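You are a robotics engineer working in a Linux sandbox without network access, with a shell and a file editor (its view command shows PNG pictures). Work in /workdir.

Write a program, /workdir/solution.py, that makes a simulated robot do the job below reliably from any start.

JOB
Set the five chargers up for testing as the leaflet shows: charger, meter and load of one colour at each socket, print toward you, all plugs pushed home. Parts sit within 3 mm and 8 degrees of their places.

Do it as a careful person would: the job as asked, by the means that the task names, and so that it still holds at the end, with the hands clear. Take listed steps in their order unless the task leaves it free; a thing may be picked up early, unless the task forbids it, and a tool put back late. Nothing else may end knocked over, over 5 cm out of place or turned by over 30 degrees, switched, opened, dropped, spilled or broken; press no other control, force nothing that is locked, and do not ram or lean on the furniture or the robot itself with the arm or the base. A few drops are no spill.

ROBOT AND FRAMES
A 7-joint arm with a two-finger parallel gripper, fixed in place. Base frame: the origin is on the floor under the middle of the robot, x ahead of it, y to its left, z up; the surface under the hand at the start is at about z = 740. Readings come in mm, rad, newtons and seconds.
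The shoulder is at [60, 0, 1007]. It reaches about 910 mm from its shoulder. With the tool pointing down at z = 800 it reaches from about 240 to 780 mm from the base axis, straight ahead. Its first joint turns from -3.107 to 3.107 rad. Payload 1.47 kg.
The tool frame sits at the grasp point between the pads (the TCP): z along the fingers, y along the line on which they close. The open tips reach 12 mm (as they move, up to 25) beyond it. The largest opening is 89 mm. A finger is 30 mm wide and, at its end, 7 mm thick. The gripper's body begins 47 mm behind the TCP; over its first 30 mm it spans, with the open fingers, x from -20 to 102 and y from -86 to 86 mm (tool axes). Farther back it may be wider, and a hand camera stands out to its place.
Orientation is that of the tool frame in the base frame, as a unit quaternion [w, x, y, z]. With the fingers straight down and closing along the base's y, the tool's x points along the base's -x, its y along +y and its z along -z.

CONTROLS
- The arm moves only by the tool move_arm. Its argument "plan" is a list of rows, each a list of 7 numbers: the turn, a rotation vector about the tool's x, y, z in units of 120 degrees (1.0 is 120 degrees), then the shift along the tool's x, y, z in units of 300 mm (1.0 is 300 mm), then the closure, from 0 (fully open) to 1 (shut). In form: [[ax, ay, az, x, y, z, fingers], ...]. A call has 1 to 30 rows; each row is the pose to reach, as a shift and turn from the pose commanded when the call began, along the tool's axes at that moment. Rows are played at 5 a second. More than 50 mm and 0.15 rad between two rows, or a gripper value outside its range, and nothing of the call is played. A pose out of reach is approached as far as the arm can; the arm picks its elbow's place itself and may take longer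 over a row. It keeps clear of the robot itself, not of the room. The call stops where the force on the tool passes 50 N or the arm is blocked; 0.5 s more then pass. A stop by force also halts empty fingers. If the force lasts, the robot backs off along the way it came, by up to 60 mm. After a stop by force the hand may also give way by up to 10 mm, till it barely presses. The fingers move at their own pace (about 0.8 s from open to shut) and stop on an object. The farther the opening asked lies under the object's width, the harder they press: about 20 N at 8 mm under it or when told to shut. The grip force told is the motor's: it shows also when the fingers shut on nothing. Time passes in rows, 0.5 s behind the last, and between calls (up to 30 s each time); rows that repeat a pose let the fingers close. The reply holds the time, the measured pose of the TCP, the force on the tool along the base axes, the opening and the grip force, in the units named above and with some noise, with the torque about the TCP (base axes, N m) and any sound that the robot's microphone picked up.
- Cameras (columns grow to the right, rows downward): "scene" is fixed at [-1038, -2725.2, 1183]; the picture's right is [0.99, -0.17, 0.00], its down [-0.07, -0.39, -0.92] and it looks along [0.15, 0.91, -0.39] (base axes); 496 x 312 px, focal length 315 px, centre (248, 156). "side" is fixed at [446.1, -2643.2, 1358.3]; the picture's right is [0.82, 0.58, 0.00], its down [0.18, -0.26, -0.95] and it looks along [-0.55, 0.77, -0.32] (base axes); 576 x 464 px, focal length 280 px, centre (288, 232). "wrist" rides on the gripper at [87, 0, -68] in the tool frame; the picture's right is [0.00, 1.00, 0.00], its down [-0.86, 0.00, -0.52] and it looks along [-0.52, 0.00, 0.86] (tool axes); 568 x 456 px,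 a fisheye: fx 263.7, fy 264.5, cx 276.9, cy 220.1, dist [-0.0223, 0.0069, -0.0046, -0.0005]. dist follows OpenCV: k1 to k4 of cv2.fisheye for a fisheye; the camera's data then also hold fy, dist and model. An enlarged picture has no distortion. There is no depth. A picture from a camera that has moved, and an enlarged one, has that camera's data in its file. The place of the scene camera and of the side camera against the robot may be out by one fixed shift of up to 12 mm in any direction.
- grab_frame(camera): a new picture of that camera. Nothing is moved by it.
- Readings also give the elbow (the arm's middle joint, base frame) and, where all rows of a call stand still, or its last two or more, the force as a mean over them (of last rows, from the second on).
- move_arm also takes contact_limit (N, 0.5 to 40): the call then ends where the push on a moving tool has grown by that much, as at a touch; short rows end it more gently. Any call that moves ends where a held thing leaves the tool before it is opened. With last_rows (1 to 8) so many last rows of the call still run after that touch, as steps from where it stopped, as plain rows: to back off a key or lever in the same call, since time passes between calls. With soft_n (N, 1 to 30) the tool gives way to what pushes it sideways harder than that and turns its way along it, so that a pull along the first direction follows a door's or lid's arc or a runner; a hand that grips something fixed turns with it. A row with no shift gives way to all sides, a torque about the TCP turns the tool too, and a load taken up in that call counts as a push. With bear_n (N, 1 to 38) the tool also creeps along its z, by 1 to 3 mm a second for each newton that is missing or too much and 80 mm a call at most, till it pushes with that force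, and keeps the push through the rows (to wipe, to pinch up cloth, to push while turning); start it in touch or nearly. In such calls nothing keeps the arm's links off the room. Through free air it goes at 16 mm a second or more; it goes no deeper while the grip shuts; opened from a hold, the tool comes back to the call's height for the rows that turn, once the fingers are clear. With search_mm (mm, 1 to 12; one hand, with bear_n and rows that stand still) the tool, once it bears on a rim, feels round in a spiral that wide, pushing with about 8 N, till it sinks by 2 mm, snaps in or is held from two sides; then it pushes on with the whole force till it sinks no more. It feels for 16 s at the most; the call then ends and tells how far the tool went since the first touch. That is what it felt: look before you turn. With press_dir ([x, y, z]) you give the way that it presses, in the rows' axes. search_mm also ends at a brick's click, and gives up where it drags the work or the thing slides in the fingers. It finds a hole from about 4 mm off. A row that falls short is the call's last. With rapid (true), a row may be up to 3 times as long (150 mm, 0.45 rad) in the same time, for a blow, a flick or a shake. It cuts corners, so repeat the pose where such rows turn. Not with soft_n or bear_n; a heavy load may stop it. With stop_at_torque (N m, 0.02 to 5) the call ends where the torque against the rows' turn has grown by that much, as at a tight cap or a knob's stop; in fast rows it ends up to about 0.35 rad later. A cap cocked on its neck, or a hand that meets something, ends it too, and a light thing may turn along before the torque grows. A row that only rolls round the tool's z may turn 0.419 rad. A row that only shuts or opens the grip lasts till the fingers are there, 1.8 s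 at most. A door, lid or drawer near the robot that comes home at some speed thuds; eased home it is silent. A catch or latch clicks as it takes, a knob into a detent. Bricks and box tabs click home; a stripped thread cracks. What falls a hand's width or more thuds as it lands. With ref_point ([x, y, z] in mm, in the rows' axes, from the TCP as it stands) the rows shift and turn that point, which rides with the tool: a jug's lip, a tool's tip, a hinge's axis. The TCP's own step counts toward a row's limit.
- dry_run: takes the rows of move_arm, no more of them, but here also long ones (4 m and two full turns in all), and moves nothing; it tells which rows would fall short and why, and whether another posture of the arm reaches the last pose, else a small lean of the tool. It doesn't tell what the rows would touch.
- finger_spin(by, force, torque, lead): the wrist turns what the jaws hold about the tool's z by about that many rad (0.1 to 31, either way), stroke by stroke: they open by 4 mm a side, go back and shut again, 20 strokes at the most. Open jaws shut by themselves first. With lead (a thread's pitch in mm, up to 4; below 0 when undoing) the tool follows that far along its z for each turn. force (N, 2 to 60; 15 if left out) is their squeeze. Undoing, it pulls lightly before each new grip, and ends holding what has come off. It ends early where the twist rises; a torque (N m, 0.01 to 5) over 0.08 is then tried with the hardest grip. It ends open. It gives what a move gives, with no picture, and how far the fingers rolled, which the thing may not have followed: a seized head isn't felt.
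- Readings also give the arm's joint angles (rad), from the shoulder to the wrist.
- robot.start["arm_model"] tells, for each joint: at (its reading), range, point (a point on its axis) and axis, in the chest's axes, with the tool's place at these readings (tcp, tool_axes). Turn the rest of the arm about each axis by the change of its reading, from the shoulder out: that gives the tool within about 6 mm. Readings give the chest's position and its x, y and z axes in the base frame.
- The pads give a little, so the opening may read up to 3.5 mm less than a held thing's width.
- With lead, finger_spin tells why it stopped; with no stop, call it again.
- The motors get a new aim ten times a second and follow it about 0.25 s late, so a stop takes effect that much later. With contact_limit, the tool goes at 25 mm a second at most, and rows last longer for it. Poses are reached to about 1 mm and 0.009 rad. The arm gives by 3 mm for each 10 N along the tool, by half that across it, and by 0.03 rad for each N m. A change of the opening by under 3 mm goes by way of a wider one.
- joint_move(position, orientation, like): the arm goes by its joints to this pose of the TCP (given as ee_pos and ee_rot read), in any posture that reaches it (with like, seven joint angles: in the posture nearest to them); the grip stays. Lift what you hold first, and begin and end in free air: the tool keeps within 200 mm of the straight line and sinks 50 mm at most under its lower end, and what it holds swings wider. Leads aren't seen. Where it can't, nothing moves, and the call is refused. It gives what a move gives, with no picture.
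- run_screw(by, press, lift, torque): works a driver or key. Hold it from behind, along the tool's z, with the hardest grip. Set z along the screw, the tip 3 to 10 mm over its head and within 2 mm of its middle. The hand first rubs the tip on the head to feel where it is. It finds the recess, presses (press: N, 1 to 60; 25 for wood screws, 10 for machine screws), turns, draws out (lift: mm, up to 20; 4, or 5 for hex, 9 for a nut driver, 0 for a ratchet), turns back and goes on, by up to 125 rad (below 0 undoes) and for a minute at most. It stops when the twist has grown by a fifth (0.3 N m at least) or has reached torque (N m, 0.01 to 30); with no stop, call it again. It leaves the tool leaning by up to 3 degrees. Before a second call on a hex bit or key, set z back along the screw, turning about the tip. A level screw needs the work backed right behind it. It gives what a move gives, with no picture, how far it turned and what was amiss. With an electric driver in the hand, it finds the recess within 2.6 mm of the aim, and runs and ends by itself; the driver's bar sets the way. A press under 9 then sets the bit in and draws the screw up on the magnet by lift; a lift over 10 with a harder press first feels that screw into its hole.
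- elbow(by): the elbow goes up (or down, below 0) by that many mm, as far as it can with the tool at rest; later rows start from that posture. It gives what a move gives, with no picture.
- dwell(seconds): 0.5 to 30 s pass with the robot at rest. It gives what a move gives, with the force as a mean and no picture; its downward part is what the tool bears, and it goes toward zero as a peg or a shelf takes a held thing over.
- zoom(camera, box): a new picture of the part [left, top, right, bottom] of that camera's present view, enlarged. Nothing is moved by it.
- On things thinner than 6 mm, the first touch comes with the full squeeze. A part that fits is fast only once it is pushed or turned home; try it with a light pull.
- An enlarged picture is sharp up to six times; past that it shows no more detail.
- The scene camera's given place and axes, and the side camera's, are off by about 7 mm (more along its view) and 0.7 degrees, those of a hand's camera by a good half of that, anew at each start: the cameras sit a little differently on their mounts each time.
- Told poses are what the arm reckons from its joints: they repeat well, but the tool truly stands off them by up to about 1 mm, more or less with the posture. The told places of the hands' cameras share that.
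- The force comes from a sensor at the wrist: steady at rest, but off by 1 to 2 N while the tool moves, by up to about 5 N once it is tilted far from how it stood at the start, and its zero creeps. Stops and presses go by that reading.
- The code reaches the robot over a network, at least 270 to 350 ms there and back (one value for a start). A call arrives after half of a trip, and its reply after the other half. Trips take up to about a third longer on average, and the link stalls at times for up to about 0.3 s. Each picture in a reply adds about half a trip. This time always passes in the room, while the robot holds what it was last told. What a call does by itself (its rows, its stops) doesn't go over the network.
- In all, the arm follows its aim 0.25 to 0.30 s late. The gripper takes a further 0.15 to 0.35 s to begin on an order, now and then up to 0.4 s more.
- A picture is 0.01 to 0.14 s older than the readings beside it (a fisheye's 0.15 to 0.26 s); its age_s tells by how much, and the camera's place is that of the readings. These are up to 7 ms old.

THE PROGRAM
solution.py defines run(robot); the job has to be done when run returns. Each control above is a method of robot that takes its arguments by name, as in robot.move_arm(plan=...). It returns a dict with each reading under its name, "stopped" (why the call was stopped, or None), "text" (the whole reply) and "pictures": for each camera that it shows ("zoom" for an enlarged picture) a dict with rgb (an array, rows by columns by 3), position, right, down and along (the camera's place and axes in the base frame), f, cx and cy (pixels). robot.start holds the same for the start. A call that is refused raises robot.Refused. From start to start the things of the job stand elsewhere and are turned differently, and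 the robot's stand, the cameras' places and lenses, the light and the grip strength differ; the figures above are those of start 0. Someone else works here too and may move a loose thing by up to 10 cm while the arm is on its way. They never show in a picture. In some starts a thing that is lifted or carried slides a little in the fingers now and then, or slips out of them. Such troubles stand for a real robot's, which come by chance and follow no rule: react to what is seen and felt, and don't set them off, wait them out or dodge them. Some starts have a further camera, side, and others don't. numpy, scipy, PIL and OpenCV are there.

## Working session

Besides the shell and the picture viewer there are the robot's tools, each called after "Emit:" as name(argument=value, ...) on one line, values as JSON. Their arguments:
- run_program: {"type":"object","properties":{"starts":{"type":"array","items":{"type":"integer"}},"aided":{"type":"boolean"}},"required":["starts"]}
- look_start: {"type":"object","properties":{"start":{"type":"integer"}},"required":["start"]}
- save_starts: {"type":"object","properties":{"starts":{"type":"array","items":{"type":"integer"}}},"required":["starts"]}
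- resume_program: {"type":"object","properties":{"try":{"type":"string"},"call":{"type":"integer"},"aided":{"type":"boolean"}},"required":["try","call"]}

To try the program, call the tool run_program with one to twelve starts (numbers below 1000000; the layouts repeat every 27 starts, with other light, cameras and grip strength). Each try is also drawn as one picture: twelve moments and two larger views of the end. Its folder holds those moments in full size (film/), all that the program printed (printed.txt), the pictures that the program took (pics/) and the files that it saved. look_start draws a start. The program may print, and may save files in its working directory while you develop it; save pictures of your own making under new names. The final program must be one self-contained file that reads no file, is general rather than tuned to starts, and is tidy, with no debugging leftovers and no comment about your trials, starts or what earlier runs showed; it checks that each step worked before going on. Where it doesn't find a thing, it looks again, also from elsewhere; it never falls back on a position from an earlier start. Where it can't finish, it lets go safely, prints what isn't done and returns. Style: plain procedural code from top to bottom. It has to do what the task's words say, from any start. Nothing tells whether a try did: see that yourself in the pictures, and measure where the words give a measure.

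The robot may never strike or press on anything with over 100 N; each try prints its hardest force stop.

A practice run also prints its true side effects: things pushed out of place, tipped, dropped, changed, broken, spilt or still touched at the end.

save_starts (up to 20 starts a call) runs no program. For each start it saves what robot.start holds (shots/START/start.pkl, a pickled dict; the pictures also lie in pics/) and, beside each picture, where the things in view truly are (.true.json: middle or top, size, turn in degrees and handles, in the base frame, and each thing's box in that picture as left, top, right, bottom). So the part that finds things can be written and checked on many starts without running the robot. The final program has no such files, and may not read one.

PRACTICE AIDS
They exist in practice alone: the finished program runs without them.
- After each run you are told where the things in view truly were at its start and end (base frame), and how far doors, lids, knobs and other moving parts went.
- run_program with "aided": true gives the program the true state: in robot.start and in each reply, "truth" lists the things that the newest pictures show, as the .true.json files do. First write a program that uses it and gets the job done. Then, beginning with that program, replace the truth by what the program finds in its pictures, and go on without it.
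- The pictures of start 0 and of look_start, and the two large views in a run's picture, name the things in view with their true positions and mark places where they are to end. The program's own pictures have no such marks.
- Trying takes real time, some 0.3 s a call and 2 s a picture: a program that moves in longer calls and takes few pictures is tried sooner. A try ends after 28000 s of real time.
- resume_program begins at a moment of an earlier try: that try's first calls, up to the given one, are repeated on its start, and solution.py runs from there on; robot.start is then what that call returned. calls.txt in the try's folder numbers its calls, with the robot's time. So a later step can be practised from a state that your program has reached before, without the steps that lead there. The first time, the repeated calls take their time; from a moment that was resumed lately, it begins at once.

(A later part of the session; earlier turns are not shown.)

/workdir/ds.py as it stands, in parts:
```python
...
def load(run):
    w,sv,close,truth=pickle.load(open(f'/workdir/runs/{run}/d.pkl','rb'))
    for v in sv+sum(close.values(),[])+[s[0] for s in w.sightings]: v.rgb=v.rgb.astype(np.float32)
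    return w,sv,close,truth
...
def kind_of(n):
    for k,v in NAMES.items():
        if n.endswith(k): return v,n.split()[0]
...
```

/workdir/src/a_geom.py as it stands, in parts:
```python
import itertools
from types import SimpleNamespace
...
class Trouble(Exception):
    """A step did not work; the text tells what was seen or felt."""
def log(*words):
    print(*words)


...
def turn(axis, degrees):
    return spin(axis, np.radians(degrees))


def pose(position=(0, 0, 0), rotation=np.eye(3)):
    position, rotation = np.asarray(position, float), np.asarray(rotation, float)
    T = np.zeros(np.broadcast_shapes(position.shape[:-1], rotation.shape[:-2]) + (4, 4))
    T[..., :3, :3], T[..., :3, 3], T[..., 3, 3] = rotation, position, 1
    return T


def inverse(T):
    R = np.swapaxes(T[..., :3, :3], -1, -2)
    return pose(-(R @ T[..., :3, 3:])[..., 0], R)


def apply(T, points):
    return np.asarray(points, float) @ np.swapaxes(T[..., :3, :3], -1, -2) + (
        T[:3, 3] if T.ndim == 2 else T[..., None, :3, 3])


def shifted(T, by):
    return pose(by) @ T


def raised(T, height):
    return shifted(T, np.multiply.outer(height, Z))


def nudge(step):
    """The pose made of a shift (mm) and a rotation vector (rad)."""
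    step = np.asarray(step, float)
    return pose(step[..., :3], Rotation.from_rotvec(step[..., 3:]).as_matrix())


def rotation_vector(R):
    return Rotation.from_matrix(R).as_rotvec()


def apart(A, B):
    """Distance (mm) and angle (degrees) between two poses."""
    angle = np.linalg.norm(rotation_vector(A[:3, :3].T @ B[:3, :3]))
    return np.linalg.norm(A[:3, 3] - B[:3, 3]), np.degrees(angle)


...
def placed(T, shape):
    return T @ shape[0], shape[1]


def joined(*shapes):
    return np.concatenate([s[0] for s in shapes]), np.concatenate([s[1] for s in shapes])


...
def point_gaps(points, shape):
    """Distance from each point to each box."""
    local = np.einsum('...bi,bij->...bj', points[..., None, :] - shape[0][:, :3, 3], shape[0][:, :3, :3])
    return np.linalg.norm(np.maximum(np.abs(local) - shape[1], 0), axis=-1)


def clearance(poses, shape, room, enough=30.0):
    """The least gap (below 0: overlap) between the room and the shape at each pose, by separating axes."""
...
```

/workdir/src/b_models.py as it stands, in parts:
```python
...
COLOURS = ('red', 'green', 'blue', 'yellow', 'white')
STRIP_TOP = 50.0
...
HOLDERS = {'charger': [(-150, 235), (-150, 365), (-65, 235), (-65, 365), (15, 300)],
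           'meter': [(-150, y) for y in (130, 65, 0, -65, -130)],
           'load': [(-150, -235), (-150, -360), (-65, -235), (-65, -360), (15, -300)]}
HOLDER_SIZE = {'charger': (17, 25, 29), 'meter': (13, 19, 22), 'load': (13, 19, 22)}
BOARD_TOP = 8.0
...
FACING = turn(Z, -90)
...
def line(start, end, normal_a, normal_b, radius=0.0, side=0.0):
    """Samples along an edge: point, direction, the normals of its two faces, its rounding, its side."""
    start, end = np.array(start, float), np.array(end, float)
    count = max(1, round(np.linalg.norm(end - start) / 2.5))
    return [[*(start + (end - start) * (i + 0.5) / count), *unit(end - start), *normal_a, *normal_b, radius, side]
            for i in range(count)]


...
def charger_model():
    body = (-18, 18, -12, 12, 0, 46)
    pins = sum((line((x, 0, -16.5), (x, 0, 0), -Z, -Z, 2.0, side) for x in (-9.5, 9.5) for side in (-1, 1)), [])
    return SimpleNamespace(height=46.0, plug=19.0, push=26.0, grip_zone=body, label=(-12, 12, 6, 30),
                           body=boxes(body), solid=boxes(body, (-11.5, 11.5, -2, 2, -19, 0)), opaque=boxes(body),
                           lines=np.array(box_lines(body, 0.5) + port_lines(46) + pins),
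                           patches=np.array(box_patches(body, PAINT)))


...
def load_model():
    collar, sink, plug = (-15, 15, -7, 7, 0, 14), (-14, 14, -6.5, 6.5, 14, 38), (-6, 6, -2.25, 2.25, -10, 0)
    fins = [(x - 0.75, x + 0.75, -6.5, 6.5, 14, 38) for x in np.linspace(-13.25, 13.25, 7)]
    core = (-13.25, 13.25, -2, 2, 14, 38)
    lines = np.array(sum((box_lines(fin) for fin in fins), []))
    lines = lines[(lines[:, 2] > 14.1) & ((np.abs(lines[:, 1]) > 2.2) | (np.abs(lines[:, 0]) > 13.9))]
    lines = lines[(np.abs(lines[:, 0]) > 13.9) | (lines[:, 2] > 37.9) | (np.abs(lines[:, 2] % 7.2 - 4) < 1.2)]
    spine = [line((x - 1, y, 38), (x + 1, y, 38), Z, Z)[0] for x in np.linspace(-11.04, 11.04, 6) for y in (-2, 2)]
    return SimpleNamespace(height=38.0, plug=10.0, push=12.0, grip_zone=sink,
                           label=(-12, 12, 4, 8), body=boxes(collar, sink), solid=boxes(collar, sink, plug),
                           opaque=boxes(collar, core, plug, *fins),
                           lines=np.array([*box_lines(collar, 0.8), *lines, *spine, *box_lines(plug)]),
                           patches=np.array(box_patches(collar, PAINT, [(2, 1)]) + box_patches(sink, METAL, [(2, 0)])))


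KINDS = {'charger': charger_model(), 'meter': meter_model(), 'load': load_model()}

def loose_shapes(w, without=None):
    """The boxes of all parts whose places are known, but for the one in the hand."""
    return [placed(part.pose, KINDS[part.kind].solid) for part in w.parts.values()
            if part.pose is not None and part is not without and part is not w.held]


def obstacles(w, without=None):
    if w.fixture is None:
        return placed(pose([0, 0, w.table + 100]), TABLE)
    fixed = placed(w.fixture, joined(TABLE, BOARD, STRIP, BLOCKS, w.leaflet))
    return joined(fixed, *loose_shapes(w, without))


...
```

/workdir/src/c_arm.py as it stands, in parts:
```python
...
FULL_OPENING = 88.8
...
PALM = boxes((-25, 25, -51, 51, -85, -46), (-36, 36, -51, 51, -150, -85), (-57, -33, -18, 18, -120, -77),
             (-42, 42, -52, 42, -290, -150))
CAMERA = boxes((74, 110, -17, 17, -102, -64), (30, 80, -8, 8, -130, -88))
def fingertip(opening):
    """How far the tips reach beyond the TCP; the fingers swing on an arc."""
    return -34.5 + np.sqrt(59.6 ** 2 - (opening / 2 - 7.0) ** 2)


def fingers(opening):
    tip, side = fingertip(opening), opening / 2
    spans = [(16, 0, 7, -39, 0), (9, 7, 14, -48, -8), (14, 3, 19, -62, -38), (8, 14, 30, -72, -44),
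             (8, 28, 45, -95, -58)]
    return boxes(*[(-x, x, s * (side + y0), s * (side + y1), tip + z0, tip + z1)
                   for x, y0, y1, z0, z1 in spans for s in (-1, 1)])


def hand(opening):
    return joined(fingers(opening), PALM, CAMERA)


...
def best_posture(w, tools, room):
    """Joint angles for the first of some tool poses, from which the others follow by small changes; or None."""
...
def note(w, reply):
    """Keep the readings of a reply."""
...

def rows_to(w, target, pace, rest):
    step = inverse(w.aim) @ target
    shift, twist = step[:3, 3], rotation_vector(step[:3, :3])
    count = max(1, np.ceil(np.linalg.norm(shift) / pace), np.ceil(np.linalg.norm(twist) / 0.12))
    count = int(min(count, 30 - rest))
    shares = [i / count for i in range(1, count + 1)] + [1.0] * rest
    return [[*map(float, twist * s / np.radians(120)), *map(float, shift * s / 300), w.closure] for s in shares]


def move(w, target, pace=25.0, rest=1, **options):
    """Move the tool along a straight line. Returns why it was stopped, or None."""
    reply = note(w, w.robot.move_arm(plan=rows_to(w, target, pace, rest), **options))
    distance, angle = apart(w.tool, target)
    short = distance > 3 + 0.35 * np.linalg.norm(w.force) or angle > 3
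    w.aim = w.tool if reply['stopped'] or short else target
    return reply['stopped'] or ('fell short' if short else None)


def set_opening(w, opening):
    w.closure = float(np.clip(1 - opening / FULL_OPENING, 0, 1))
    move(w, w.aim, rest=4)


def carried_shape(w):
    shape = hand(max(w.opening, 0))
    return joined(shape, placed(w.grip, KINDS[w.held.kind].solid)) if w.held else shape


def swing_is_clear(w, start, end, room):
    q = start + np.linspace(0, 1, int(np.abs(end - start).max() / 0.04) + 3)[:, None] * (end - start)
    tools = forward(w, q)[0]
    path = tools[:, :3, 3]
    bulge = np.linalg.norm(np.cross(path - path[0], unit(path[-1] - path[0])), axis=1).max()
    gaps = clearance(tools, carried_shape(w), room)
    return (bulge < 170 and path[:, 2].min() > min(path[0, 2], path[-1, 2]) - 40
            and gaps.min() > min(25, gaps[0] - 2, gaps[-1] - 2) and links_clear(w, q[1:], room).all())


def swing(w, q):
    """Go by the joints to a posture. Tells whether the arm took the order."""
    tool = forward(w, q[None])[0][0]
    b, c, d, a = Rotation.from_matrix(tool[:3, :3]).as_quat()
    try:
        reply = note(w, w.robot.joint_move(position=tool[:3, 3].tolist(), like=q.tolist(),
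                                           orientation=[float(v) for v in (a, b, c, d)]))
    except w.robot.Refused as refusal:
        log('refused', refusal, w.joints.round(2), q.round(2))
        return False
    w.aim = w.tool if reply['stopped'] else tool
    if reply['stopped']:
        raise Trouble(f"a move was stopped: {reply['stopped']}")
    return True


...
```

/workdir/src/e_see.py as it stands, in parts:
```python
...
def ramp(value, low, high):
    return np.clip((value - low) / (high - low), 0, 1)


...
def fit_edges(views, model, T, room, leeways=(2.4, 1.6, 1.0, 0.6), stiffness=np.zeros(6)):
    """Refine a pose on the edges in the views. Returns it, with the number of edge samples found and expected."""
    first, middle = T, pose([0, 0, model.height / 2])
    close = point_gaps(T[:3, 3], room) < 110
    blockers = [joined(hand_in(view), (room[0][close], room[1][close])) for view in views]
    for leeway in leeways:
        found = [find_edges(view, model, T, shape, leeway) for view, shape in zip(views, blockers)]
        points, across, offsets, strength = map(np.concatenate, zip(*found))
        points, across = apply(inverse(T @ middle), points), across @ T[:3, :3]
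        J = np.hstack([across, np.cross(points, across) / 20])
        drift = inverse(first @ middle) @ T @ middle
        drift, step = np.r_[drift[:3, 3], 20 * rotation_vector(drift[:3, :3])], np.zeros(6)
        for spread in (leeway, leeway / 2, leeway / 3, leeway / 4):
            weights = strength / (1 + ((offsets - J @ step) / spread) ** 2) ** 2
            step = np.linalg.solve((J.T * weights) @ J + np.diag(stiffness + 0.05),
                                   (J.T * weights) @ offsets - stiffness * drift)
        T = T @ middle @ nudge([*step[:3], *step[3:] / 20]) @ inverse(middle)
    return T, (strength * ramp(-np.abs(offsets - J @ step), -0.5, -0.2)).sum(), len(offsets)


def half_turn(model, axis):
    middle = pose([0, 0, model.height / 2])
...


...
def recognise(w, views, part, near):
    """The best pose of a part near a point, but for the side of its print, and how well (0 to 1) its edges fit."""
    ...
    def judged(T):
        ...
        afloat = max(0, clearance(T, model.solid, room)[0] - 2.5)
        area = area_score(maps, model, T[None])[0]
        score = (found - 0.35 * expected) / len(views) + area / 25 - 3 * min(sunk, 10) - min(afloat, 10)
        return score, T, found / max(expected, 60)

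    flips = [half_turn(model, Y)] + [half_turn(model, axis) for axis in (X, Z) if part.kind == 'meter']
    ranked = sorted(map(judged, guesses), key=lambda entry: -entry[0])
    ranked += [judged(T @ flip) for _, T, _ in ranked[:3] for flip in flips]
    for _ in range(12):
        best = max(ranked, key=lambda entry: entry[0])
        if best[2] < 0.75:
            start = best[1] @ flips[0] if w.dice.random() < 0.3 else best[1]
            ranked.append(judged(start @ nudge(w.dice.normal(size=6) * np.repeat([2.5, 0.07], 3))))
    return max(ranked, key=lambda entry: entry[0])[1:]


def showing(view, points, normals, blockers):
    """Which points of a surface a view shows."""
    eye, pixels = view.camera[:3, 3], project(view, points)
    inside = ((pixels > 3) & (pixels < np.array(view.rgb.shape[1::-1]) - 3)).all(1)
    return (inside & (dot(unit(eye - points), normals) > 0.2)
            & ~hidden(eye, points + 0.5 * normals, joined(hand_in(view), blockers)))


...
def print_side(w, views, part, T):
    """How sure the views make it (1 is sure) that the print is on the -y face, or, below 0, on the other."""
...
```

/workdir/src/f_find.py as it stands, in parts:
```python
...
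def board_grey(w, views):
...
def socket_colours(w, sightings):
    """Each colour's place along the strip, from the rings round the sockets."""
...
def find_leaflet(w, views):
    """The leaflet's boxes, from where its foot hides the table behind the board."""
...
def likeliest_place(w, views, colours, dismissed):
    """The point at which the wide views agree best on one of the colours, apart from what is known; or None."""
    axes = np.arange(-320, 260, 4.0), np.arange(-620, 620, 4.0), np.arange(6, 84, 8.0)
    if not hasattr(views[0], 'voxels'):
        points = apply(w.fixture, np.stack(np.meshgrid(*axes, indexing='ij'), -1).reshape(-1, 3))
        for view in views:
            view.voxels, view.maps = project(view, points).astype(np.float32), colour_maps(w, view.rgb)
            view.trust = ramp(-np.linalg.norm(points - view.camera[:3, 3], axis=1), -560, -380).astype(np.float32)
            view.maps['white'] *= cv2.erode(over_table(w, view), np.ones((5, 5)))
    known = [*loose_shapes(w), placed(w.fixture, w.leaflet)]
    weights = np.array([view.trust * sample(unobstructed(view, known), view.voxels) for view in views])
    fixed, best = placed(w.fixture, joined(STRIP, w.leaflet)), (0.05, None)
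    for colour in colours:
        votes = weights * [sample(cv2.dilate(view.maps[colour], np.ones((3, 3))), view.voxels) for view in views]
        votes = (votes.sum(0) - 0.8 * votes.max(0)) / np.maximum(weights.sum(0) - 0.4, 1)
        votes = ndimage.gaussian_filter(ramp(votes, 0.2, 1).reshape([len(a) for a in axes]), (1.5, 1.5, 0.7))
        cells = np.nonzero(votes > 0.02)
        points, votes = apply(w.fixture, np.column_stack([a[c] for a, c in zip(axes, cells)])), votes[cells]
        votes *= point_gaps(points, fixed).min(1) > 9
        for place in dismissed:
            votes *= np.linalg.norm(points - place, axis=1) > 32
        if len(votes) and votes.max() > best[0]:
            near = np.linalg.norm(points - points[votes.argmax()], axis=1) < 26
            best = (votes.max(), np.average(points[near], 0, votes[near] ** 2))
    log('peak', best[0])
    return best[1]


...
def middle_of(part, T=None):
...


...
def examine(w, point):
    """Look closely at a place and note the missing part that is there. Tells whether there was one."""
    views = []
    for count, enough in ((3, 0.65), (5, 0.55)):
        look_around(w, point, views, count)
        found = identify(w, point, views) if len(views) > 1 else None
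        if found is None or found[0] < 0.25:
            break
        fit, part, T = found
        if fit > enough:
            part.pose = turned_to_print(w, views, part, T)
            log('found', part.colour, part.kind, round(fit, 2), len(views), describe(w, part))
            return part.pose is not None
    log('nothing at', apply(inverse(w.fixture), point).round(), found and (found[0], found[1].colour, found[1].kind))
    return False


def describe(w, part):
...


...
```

```bash
cd /workdir && python - <<'E'
p='src/e_see.py'; s=open(p).read()
a=s.index("    for _ in range(12):\n        best = max(ranked"); b=s.index("def showing")
s=s[:a]+'''    for attempt in range(14):
        _, T, fit = max(ranked, key=lambda entry: entry[0])
        if fit < 0.85:
            T = T @ flips[0] if fit < 0.6 and attempt % 3 == 1 else T
            ranked.append(judged(T @ nudge(w.dice.normal(size=6) * np.repeat([2.0, 0.06], 3) * w.dice.random())))
    return max(ranked, key=lambda entry: entry[0])[1:]


'''+s[b:]
s=s.replace("return T, (strength * ramp(-np.abs(offsets - J @ step), -0.5, -0.2)).sum(), len(offsets)","return T, (strength * ramp(-np.abs(offsets - J @ step), -0.55, -0.25)).sum(), len(offsets)")
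open(p,'w').write(s)
p='src/f_find.py'; s=open(p).read()
s=s.replace('''        if found is None or found[0] < 0.25:
            break
        fit, part, T = found
        if fit > enough:
''','''        if found and found[0] > enough:
            fit, part, T = found
''').replace("    log('peak', best[0])\n","")
open(p,'w').write(s)
p='src/b_models.py'; s=open(p).read()
s=s.replace(" grip_zone=body,","").replace(" grip_zone=sink,","").replace("(-11.5, 11.5, -2, 2, -19, 0)","(-11.5, 11.5, -2.8, 2.8, -19, 0)")
open(p,'w').write(s)
p='src/c_arm.py'; s=open(p).read()
a=s.index("def rows_to"); b=s.index("def carried_shape")
s=s[:a]+'''def rows_to(w, target, pace, rest):
    step = inverse(w.tool) @ target
    shift, twist = step[:3, 3], rotation_vector(step[:3, :3])
    count = max(1, np.ceil(np.linalg.norm(shift) / pace), np.ceil(np.linalg.norm(twist) / 0.1))
    count = int(min(count, 30 - rest))
    shares = [i / count for i in range(1, count + 1)] + [1.0] * rest
    return [[*map(float, twist * s / np.radians(120)), *map(float, shift * s / 300), w.closure] for s in shares]


def move(w, target, pace=15.0, rest=2, **options):
    """Move the tool along a straight line. Returns why it was stopped, or None."""
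    stopped = note(w, w.robot.move_arm(plan=rows_to(w, target, pace, rest), **options))['stopped']
    if w.held and (w.opening < w.width - 4 or 'left the tool' in (stopped or '')):
        raise Trouble(f'the {name(w.held)} slipped out of the fingers')
    return stopped


def reach(w, target, within=0.5, **options):
    """Move the tool to a pose in free air, and correct what it falls short by."""
    for _ in range(3):
        stopped = move(w, target, **options)
        distance, angle = apart(w.tool, target)
        if stopped:
            raise Trouble(f'a move was stopped: {stopped}')
        if distance < within and angle < within:
            return
    if distance > within + 1 or angle > within + 1:
        raise Trouble(f'the arm fell short by {distance:.0f} mm and {angle:.0f} degrees')


def set_opening(w, opening):
    w.closure = float(np.clip(1 - opening / FULL_OPENING, 0, 1))
    move(w, w.tool, rest=3)


def backed(tool, distance):
    return tool @ pose([0, 0, -distance])


'''+s[b:]
s=s.replace("    w.aim = w.tool if reply['stopped'] else tool\n","")
open(p,'w').write(s)
p='src/b_models.py'; s=open(p).read()
s=s.replace('''def loose_shapes(''','''def name(part):
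    return f'{part.colour} {part.kind}'


def loose_shapes(''')
open(p,'w').write(s)
E
cat > src/g_plan.py <<'E'

# ---------------------------------------------------------------- planning the moves

STAND_OFF = 60.0
STEEPEST = 66.0


@functools.cache
def grasps_of(kind):
    """The ways to hold a part, in families of one width and opening: tool poses in the part's frame, with costs."""
    model, families = KINDS[kind], []
    for zone, axis in itertools.product(range(len(model.body[0])), range(3)):
        centre, half, closing = model.body[0][zone, :3, 3], model.body[1][zone], np.eye(3)[axis]
        u, v = np.delete(np.eye(3), axis, 0)
        face = np.array([a * u + b * v for a in np.arange(0.5 - half @ u, half @ u)
                         for b in np.arange(0.5 - half @ v, half @ v)])
        spots = np.array(list(itertools.product(range(-18, 19, 6), [0], np.arange(-22, 23, 2.0))))
        tools, costs, headings = [], [], []
        for heading, (sign, angle) in enumerate(itertools.product((1, -1), range(0, 360, 10))):
            ahead = turn(closing, angle) @ v
            R = np.column_stack([np.cross(sign * closing, ahead), sign * closing, ahead])
            local = face @ R - spots[:, None]
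            touch = (np.abs(local[..., 0]) < 15) & (local[..., 2] < -0.5) & (local[..., 2] > -37)
            area = touch.sum(1)
            middle = centre + touch @ face / np.maximum(area, 1)[:, None]
            cost = (3 * (1 - ramp(area, 60, min(520, 0.9 * len(face)))) ** 2 + 0.06 * np.hypot(*middle.T[:2])
                    + 0.01 * np.abs(middle[:, 2] - 0.6 * model.height) + 0.02 * np.abs(spots[:, 0]) + 0.5 * (axis > 0))
            tools.append(pose(centre + (spots - fingertip(2 * half[axis]) * Z) @ R.T, R)[area > 70])
            costs.append(cost[area > 70])
            headings.append(np.full(len(costs[-1]), heading))
        tools, costs, headings = map(np.concatenate, (tools, costs, headings))
        rest = tuple(np.delete(array, zone, 0) for array in model.solid)
        free = ((clearance(tools, hand(2 * half[axis]), rest, 1) > 0.45)
                & (clearance(tools, PALM, model.solid, 9) > 8))
        families += [SimpleNamespace(width=2 * half[axis], opening=2 * half[axis] + slack, tools=tools[free],
                                     costs=costs[free] + extra, headings=headings[free])
                     for slack, extra in ((14, 0.0), (7, 0.8)) if free.any()]
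    return families


def swept(shape, distance):
    """Boxes of the hand, drawn out backward along the tool."""
    return shifted(shape[0], -distance / 2 * Z), shape[1] + distance / 2 * Z


def hand_cost(tools, family, room, lean_weight):
    """What each tool pose costs for its lean and its nearness to the room; infinite where the hand doesn't fit."""
    lean = np.degrees(np.arccos(np.clip(-tools[:, 2, 2], -1, 1)))
    cost = np.where(lean < STEEPEST, lean_weight * (lean / 60) ** 2, np.inf)
    for shape, least, roomy in ((fingers(family.width), 1.3, 3.0), (swept(fingers(family.opening), STAND_OFF), 1.3, 4.0),
                                (swept(joined(PALM, CAMERA), STAND_OFF), 6.0, 16.0)):
        alive = np.isfinite(cost)
        gaps = clearance(tools[alive], shape, room, roomy)
        cost[alive] += np.where(gaps < least, np.inf, 0.5 * ((roomy - gaps) / (roomy - least)) ** 2)
    return cost


def cheapest(costs, labels, count):
    """The indices of the cheapest few finite entries of each label."""
    order = np.lexsort((costs, labels))
    rank = np.arange(len(order)) - np.searchsorted(labels[order], labels[order])
    return order[(rank < count) & np.isfinite(costs[order])]


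def goal_of(w, part):
    below = sum(KINDS[kind].height for kind in itertools.takewhile(lambda kind: kind != part.kind, KINDS))
    return w.fixture @ pose([0, w.sockets[part.colour], STRIP_TOP + below], FACING)


def places_for(w, part, T, sort):
    """Poses at which a part, now at T, may be put: its 'goal', the free 'holder's, or free spots to lie 'flat'."""
    model = KINDS[part.kind]
    if sort == 'goal':
        return [SimpleNamespace(sort=sort, pose=goal_of(w, part), cost=0.0, lean_weight=1.2)]
    if sort == 'holder':
        kinds = ['charger'] if part.kind == 'charger' else ['meter', 'load']
        poses = [w.fixture @ pose([x, y, HOLDER_SIZE[kind][2]], turn(Z, heading))
                 for kind in kinds for x, y in HOLDERS[kind] for heading in (-90, 90)]
        room, cost = joined(placed(w.fixture, w.leaflet), *loose_shapes(w, part)), 2.0
        poses = [P for P in poses if clearance(P, model.solid, room)[0] > 4 and apart(P, T)[0] > 10]
    else:
        room, cost, spots = obstacles(w, part), 4.0, []
        points = apply(w.fixture, list(itertools.product(range(-170, 71, 10), range(-360, 361, 10), [BOARD_TOP])))
        space = point_gaps(points, (room[0][2:], room[1][2:])).min(1)
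        merit = np.minimum(space, 60) - 0.06 * np.abs(np.linalg.norm((points - w.shoulder)[:, :2], axis=1) - 470)
        for index in np.argsort(-merit):
            if space[index] > 42 and len(spots) < 4 and all(np.linalg.norm(points[index] - s) > 90 for s in spots):
                spots.append(points[index])
        lying = [w.fixture[:3, :3] @ turn(Z, heading) @ turn(X, roll) for heading in range(0, 360, 30) for roll in (90, -90)]
        poses = [pose(spot + model.body[1][0, 1] * Z - R @ Z * (model.height - model.plug) / 2, R)
                 for spot in spots for R in lying]
    return [SimpleNamespace(sort=sort, pose=P, lean_weight=0.4, cost=cost + apart(P, T)[0] / 900 + 0.2 * (P[2, 1] > 0.5))
            for P in poses]


def posture_to_take(w, tool, room):
    return best_posture(w, np.array([backed(tool, STAND_OFF), tool, raised(tool, STAND_OFF)]), room)


def posture_to_put(w, tool, room):
    return best_posture(w, np.array([raised(tool, STAND_OFF), tool, backed(tool, STAND_OFF)]), room)


def best_move(w, part, T, sorts, held=None):
    """The cheapest grasp and place with which a part at T gets on toward its goal; or None.

    A place that is not the goal counts only if the part can go on from there. `held` is a grasp already made.
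    """
    room, options = obstacles(w, part), []
    places = sum((places_for(w, part, T, sort) for sort in sorts), [])
    for family in [held] if held else grasps_of(part.kind):
        costs = family.costs + (0 if held else hand_cost(T @ family.tools, family, room, 0.5))
        keep = cheapest(costs, family.headings, 14)
        for sort in sorts:
            some = [place for place in places if place.sort == sort]
            if some and len(keep):
                tools = np.array([place.pose for place in some])[:, None] @ family.tools[keep]
                total = hand_cost(tools.reshape(-1, 4, 4), family, room, some[0].lean_weight).reshape(len(some), -1)
                total += costs[keep] + part.failures * 0.4 * w.dice.random(72)[family.headings[keep]]
                options += [(row[i] + place.cost, family, keep[i], place) for place, row in zip(some, total)
                            for i in cheapest(row, family.headings[keep], 1)]
    out_of_reach, dead_ends = set(), set()
    for cost, family, index, place in sorted(options, key=lambda option: option[0]):
        grasp, key = family.tools[index], (id(family), family.headings[index])
        if key in out_of_reach or id(place) in dead_ends or len(dead_ends) > 30:
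            continue
        if not held and posture_to_take(w, T @ grasp, room) is None:
            out_of_reach.add(key)
        elif posture_to_put(w, place.pose @ grasp, room) is not None:
            onward = {'goal': (), 'holder': ('goal',), 'flat': ('goal', 'holder')}[place.sort]
            if not onward or 'goal' not in sorts or best_move(w, part, place.pose, onward):
                return SimpleNamespace(part=part, cost=cost, family=family, grasp=grasp, place=place)
            dead_ends.add(id(place))
    return None


def lying_on(w, part):
    """The other parts that would be lifted along with a part."""
    above = raised(part.pose, np.array([8.0, 20.0, 35.0, 50.0]))
    return [other for other in w.parts.values() if other is not part and other.pose is not None and not other.done
            and clearance(above, KINDS[part.kind].solid, placed(other.pose, KINDS[other.kind].solid)).min() < -2.5]


def next_move(w, due):
    """A move that brings one of the parts that are due on, or else one that clears a neighbour out of its way."""
    due = sorted(due, key=lambda part: (part.failures, -part.moves))
    for sorts in (('goal', 'holder'), ('goal', 'holder', 'flat')):
        for part in due:
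            plan = None if lying_on(w, part) else best_move(w, part, part.pose, sorts)
            if plan:
                return plan
    for part in due:
        others = [other for other in w.parts.values() if other.pose is not None and not other.done and other is not part]
        others = sorted(others, key=lambda other: np.linalg.norm(middle_of(other) - middle_of(part)))
        for other in lying_on(w, part) or [other for other in others[:3] if other.moves < 3]:
            plan = best_move(w, other, other.pose, ('holder', 'flat'))
            if plan:
                return plan
    return None
E
sed -i 's/^import itertools/import functools\nimport itertools/' src/a_geom.py
./build.sh
cat > t13.py <<'E'
from ds import *
import time
from truth_list import load as tl
w,sv,close,truth=load('012_start6')
w.grey=board_grey(w,sv); w.sockets=socket_colours(w,w.sightings); w.leaflet=find_leaflet(w,sv)
t0=time.time()
for k in KINDS: print(k,[(f.width,len(f.tools)) for f in grasps_of(k)[::2]],time.time()-t0)
w.parts={(k,c):SimpleNamespace(kind=k,colour=c,pose=None,done=False,moves=0,failures=0) for k in KINDS for c in COLOURS}
for key,part in w.parts.items():
    n=[n for n in truth if kind_of(n)==key][0]; t=truth[n]
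    if n in close:
        T,q=recognise(w,close[n],part,np.array(t['centre'])); part.pose=T if print_side(w,close[n],part,T)>0 else T@half_turn(KINDS[part.kind],Z)
    else: part.pose=pose(np.array(t['centre'])-20*Z,turn(Z,t['yaw']))
def lean(T): return round(np.degrees(np.arccos(-T[2,2])))
for kind in KINDS:
    while True:
        due=[p for p in w.parts.values() if p.kind==kind and not p.done]
        if not due: break
        t0=time.time(); m=next_move(w,due)
        if m is None: print('stuck',[name(p) for p in due]); break
        p=m.part; print(name(p),describe(w,p),'->',m.place.sort,'cost %.1f'%m.cost,m.family.width,m.family.opening,lean(p.pose@m.grasp),lean(m.place.pose@m.grasp),'%.1fs'%(time.time()-t0))
        p.pose=m.place.pose; p.moves+=1; p.done=m.place.sort=='goal'
E
python t13.py
```

```text
leaflet 0.56 [159.  69.   0.] 0.17
charger [(np.float64(36.0), 8858), (np.float64(24.0), 9994), (np.float64(46.0), 416)] 0.7237248420715332
meter [(np.float64(24.0), 7980), (np.float64(14.0), 9212)] 1.2001760005950928
load [(np.float64(30.0), 4176), (np.float64(14.0), 6782), (np.float64(28.0), 1836), (np.float64(13.0), 2092)] 2.0773773193359375
red charger ([-14.0, 209.0, 20.0], 'z', [-0.81, -0.58, 0.01], 'print', [0.0, 0.01, 1.0]) -> holder cost 8.1 36.0 43.0 40 50 4.3s
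red charger ([-150.0, 235.0, 52.0], 'z', [0.0, 0.0, 1.0], 'print', [-1.0, -0.0, -0.0]) -> goal cost 0.0 36.0 50.0 0 0 5.3s
green charger ([-90.0, 166.0, 19.0], 'z', [0.89, 0.46, 0.01], 'print', [-0.01, -0.0, 1.0]) -> holder cost 3.2 36.0 50.0 30 60 4.7s
green charger ([-150.0, 235.0, 52.0], 'z', [0.0, 0.0, 1.0], 'print', [-1.0, -0.0, -0.0]) -> goal cost 0.0 36.0 50.0 0 0 5.3s
white charger ([35.0, 323.0, 51.0], 'z', [0.13, -0.0, 0.99], 'print', [0.91, 0.4, -0.12]) -> goal cost 0.0 36.0 50.0 4 10 8.4s
blue charger ([-12.0, 451.0, 12.0], 'z', [0.88, 0.47, -0.0], 'print', [-0.0, 0.0, -1.0]) -> flat cost 4.8 36.0 50.0 10 10 16.6s
blue charger ([-90.0, 151.0, 20.0], 'z', [-0.0, -1.0, 0.0], 'print', [-0.0, -0.0, -1.0]) -> holder cost 5.7 36.0 43.0 30 60 4.3s
blue charger ([-65.0, 235.0, 52.0], 'z', [0.0, 0.0, 1.0], 'print', [1.0, -0.0, -0.0]) -> goal cost 0.0 36.0 50.0 0 0 5.7s
yellow charger ([-110.0, 351.0, 20.0], 'z', [-0.26, -0.97, 0.0], 'print', [-0.01, 0.01, 1.0]) -> flat cost 6.7 46.0 60.0 1 0 3.5s
yellow charger ([-90.0, 151.0, 20.0], 'z', [-0.0, -1.0, 0.0], 'print', [0.0, 0.0, 1.0]) -> goal cost 4.4 36.0 43.0 30 60 1.0s
red meter ([-151.0, -130.0, 46.0], 'z', [0.0, 0.0, 1.0], 'print', [-1.0, -0.0, -0.0]) -> goal cost 0.0 24.0 38.0 0 0 5.2s
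green meter ([-150.0, 130.0, 46.0], 'z', [0.0, 0.0, 1.0], 'print', [-1.0, -0.0, -0.0]) -> goal cost 0.0 24.0 38.0 0 0 5.9s
blue meter ([-150.0, -66.0, 46.0], 'z', [0.0, 0.0, 1.0], 'print', [-1.0, -0.0, -0.0]) -> goal cost 0.0 24.0 38.0 0 0 6.3s
yellow meter ([-150.0, -1.0, 46.0], 'z', [0.0, 0.0, 1.0], 'print', [-1.0, -0.0, -0.0]) -> goal cost 0.0 24.0 38.0 0 0 7.0s
white meter ([-150.0, 65.0, 46.0], 'z', [-0.0, 0.0, 1.0], 'print', [-1.0, -0.01, -0.0]) -> goal cost 0.0 24.0 38.0 0 0 7.6s
red load ([103.0, -307.0, 37.0], 'z', [-0.01, 0.0, 1.0], 'print', [0.36, -0.93, 0.0]) -> goal cost 0.1 28.0 42.0 0 0 10.1s
green load ([-48.0, -435.0, 29.0], 'z', [-0.0, 0.0, 1.0], 'print', [-0.97, 0.24, -0.0]) -> goal cost 0.1 28.0 42.0 0 0 9.9s
blue load ([-107.0, -437.0, 28.0], 'z', [-0.01, -0.0, 1.0], 'print', [-0.99, -0.13, -0.01]) -> goal cost 0.1 28.0 42.0 0 0 10.2s
yellow load ([-19.0, -252.0, 37.0], 'z', [0.0, 0.0, 1.0], 'print', [-0.19, 0.98, -0.0]) -> goal cost 0.1 28.0 42.0 0 0 9.3s
white load ([-87.0, -250.0, 25.0], 'z', [0.83, -0.36, 0.42], 'print', [0.45, 0.0, -0.89]) -> holder cost 3.0 28.0 42.0 11 60 4.7s
white load ([-65.0, -235.0, 41.0], 'z', [0.0, 0.0, 1.0], 'print', [1.0, -0.0, -0.0]) -> goal cost 0.1 28.0 42.0 0 0 9.8s
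```

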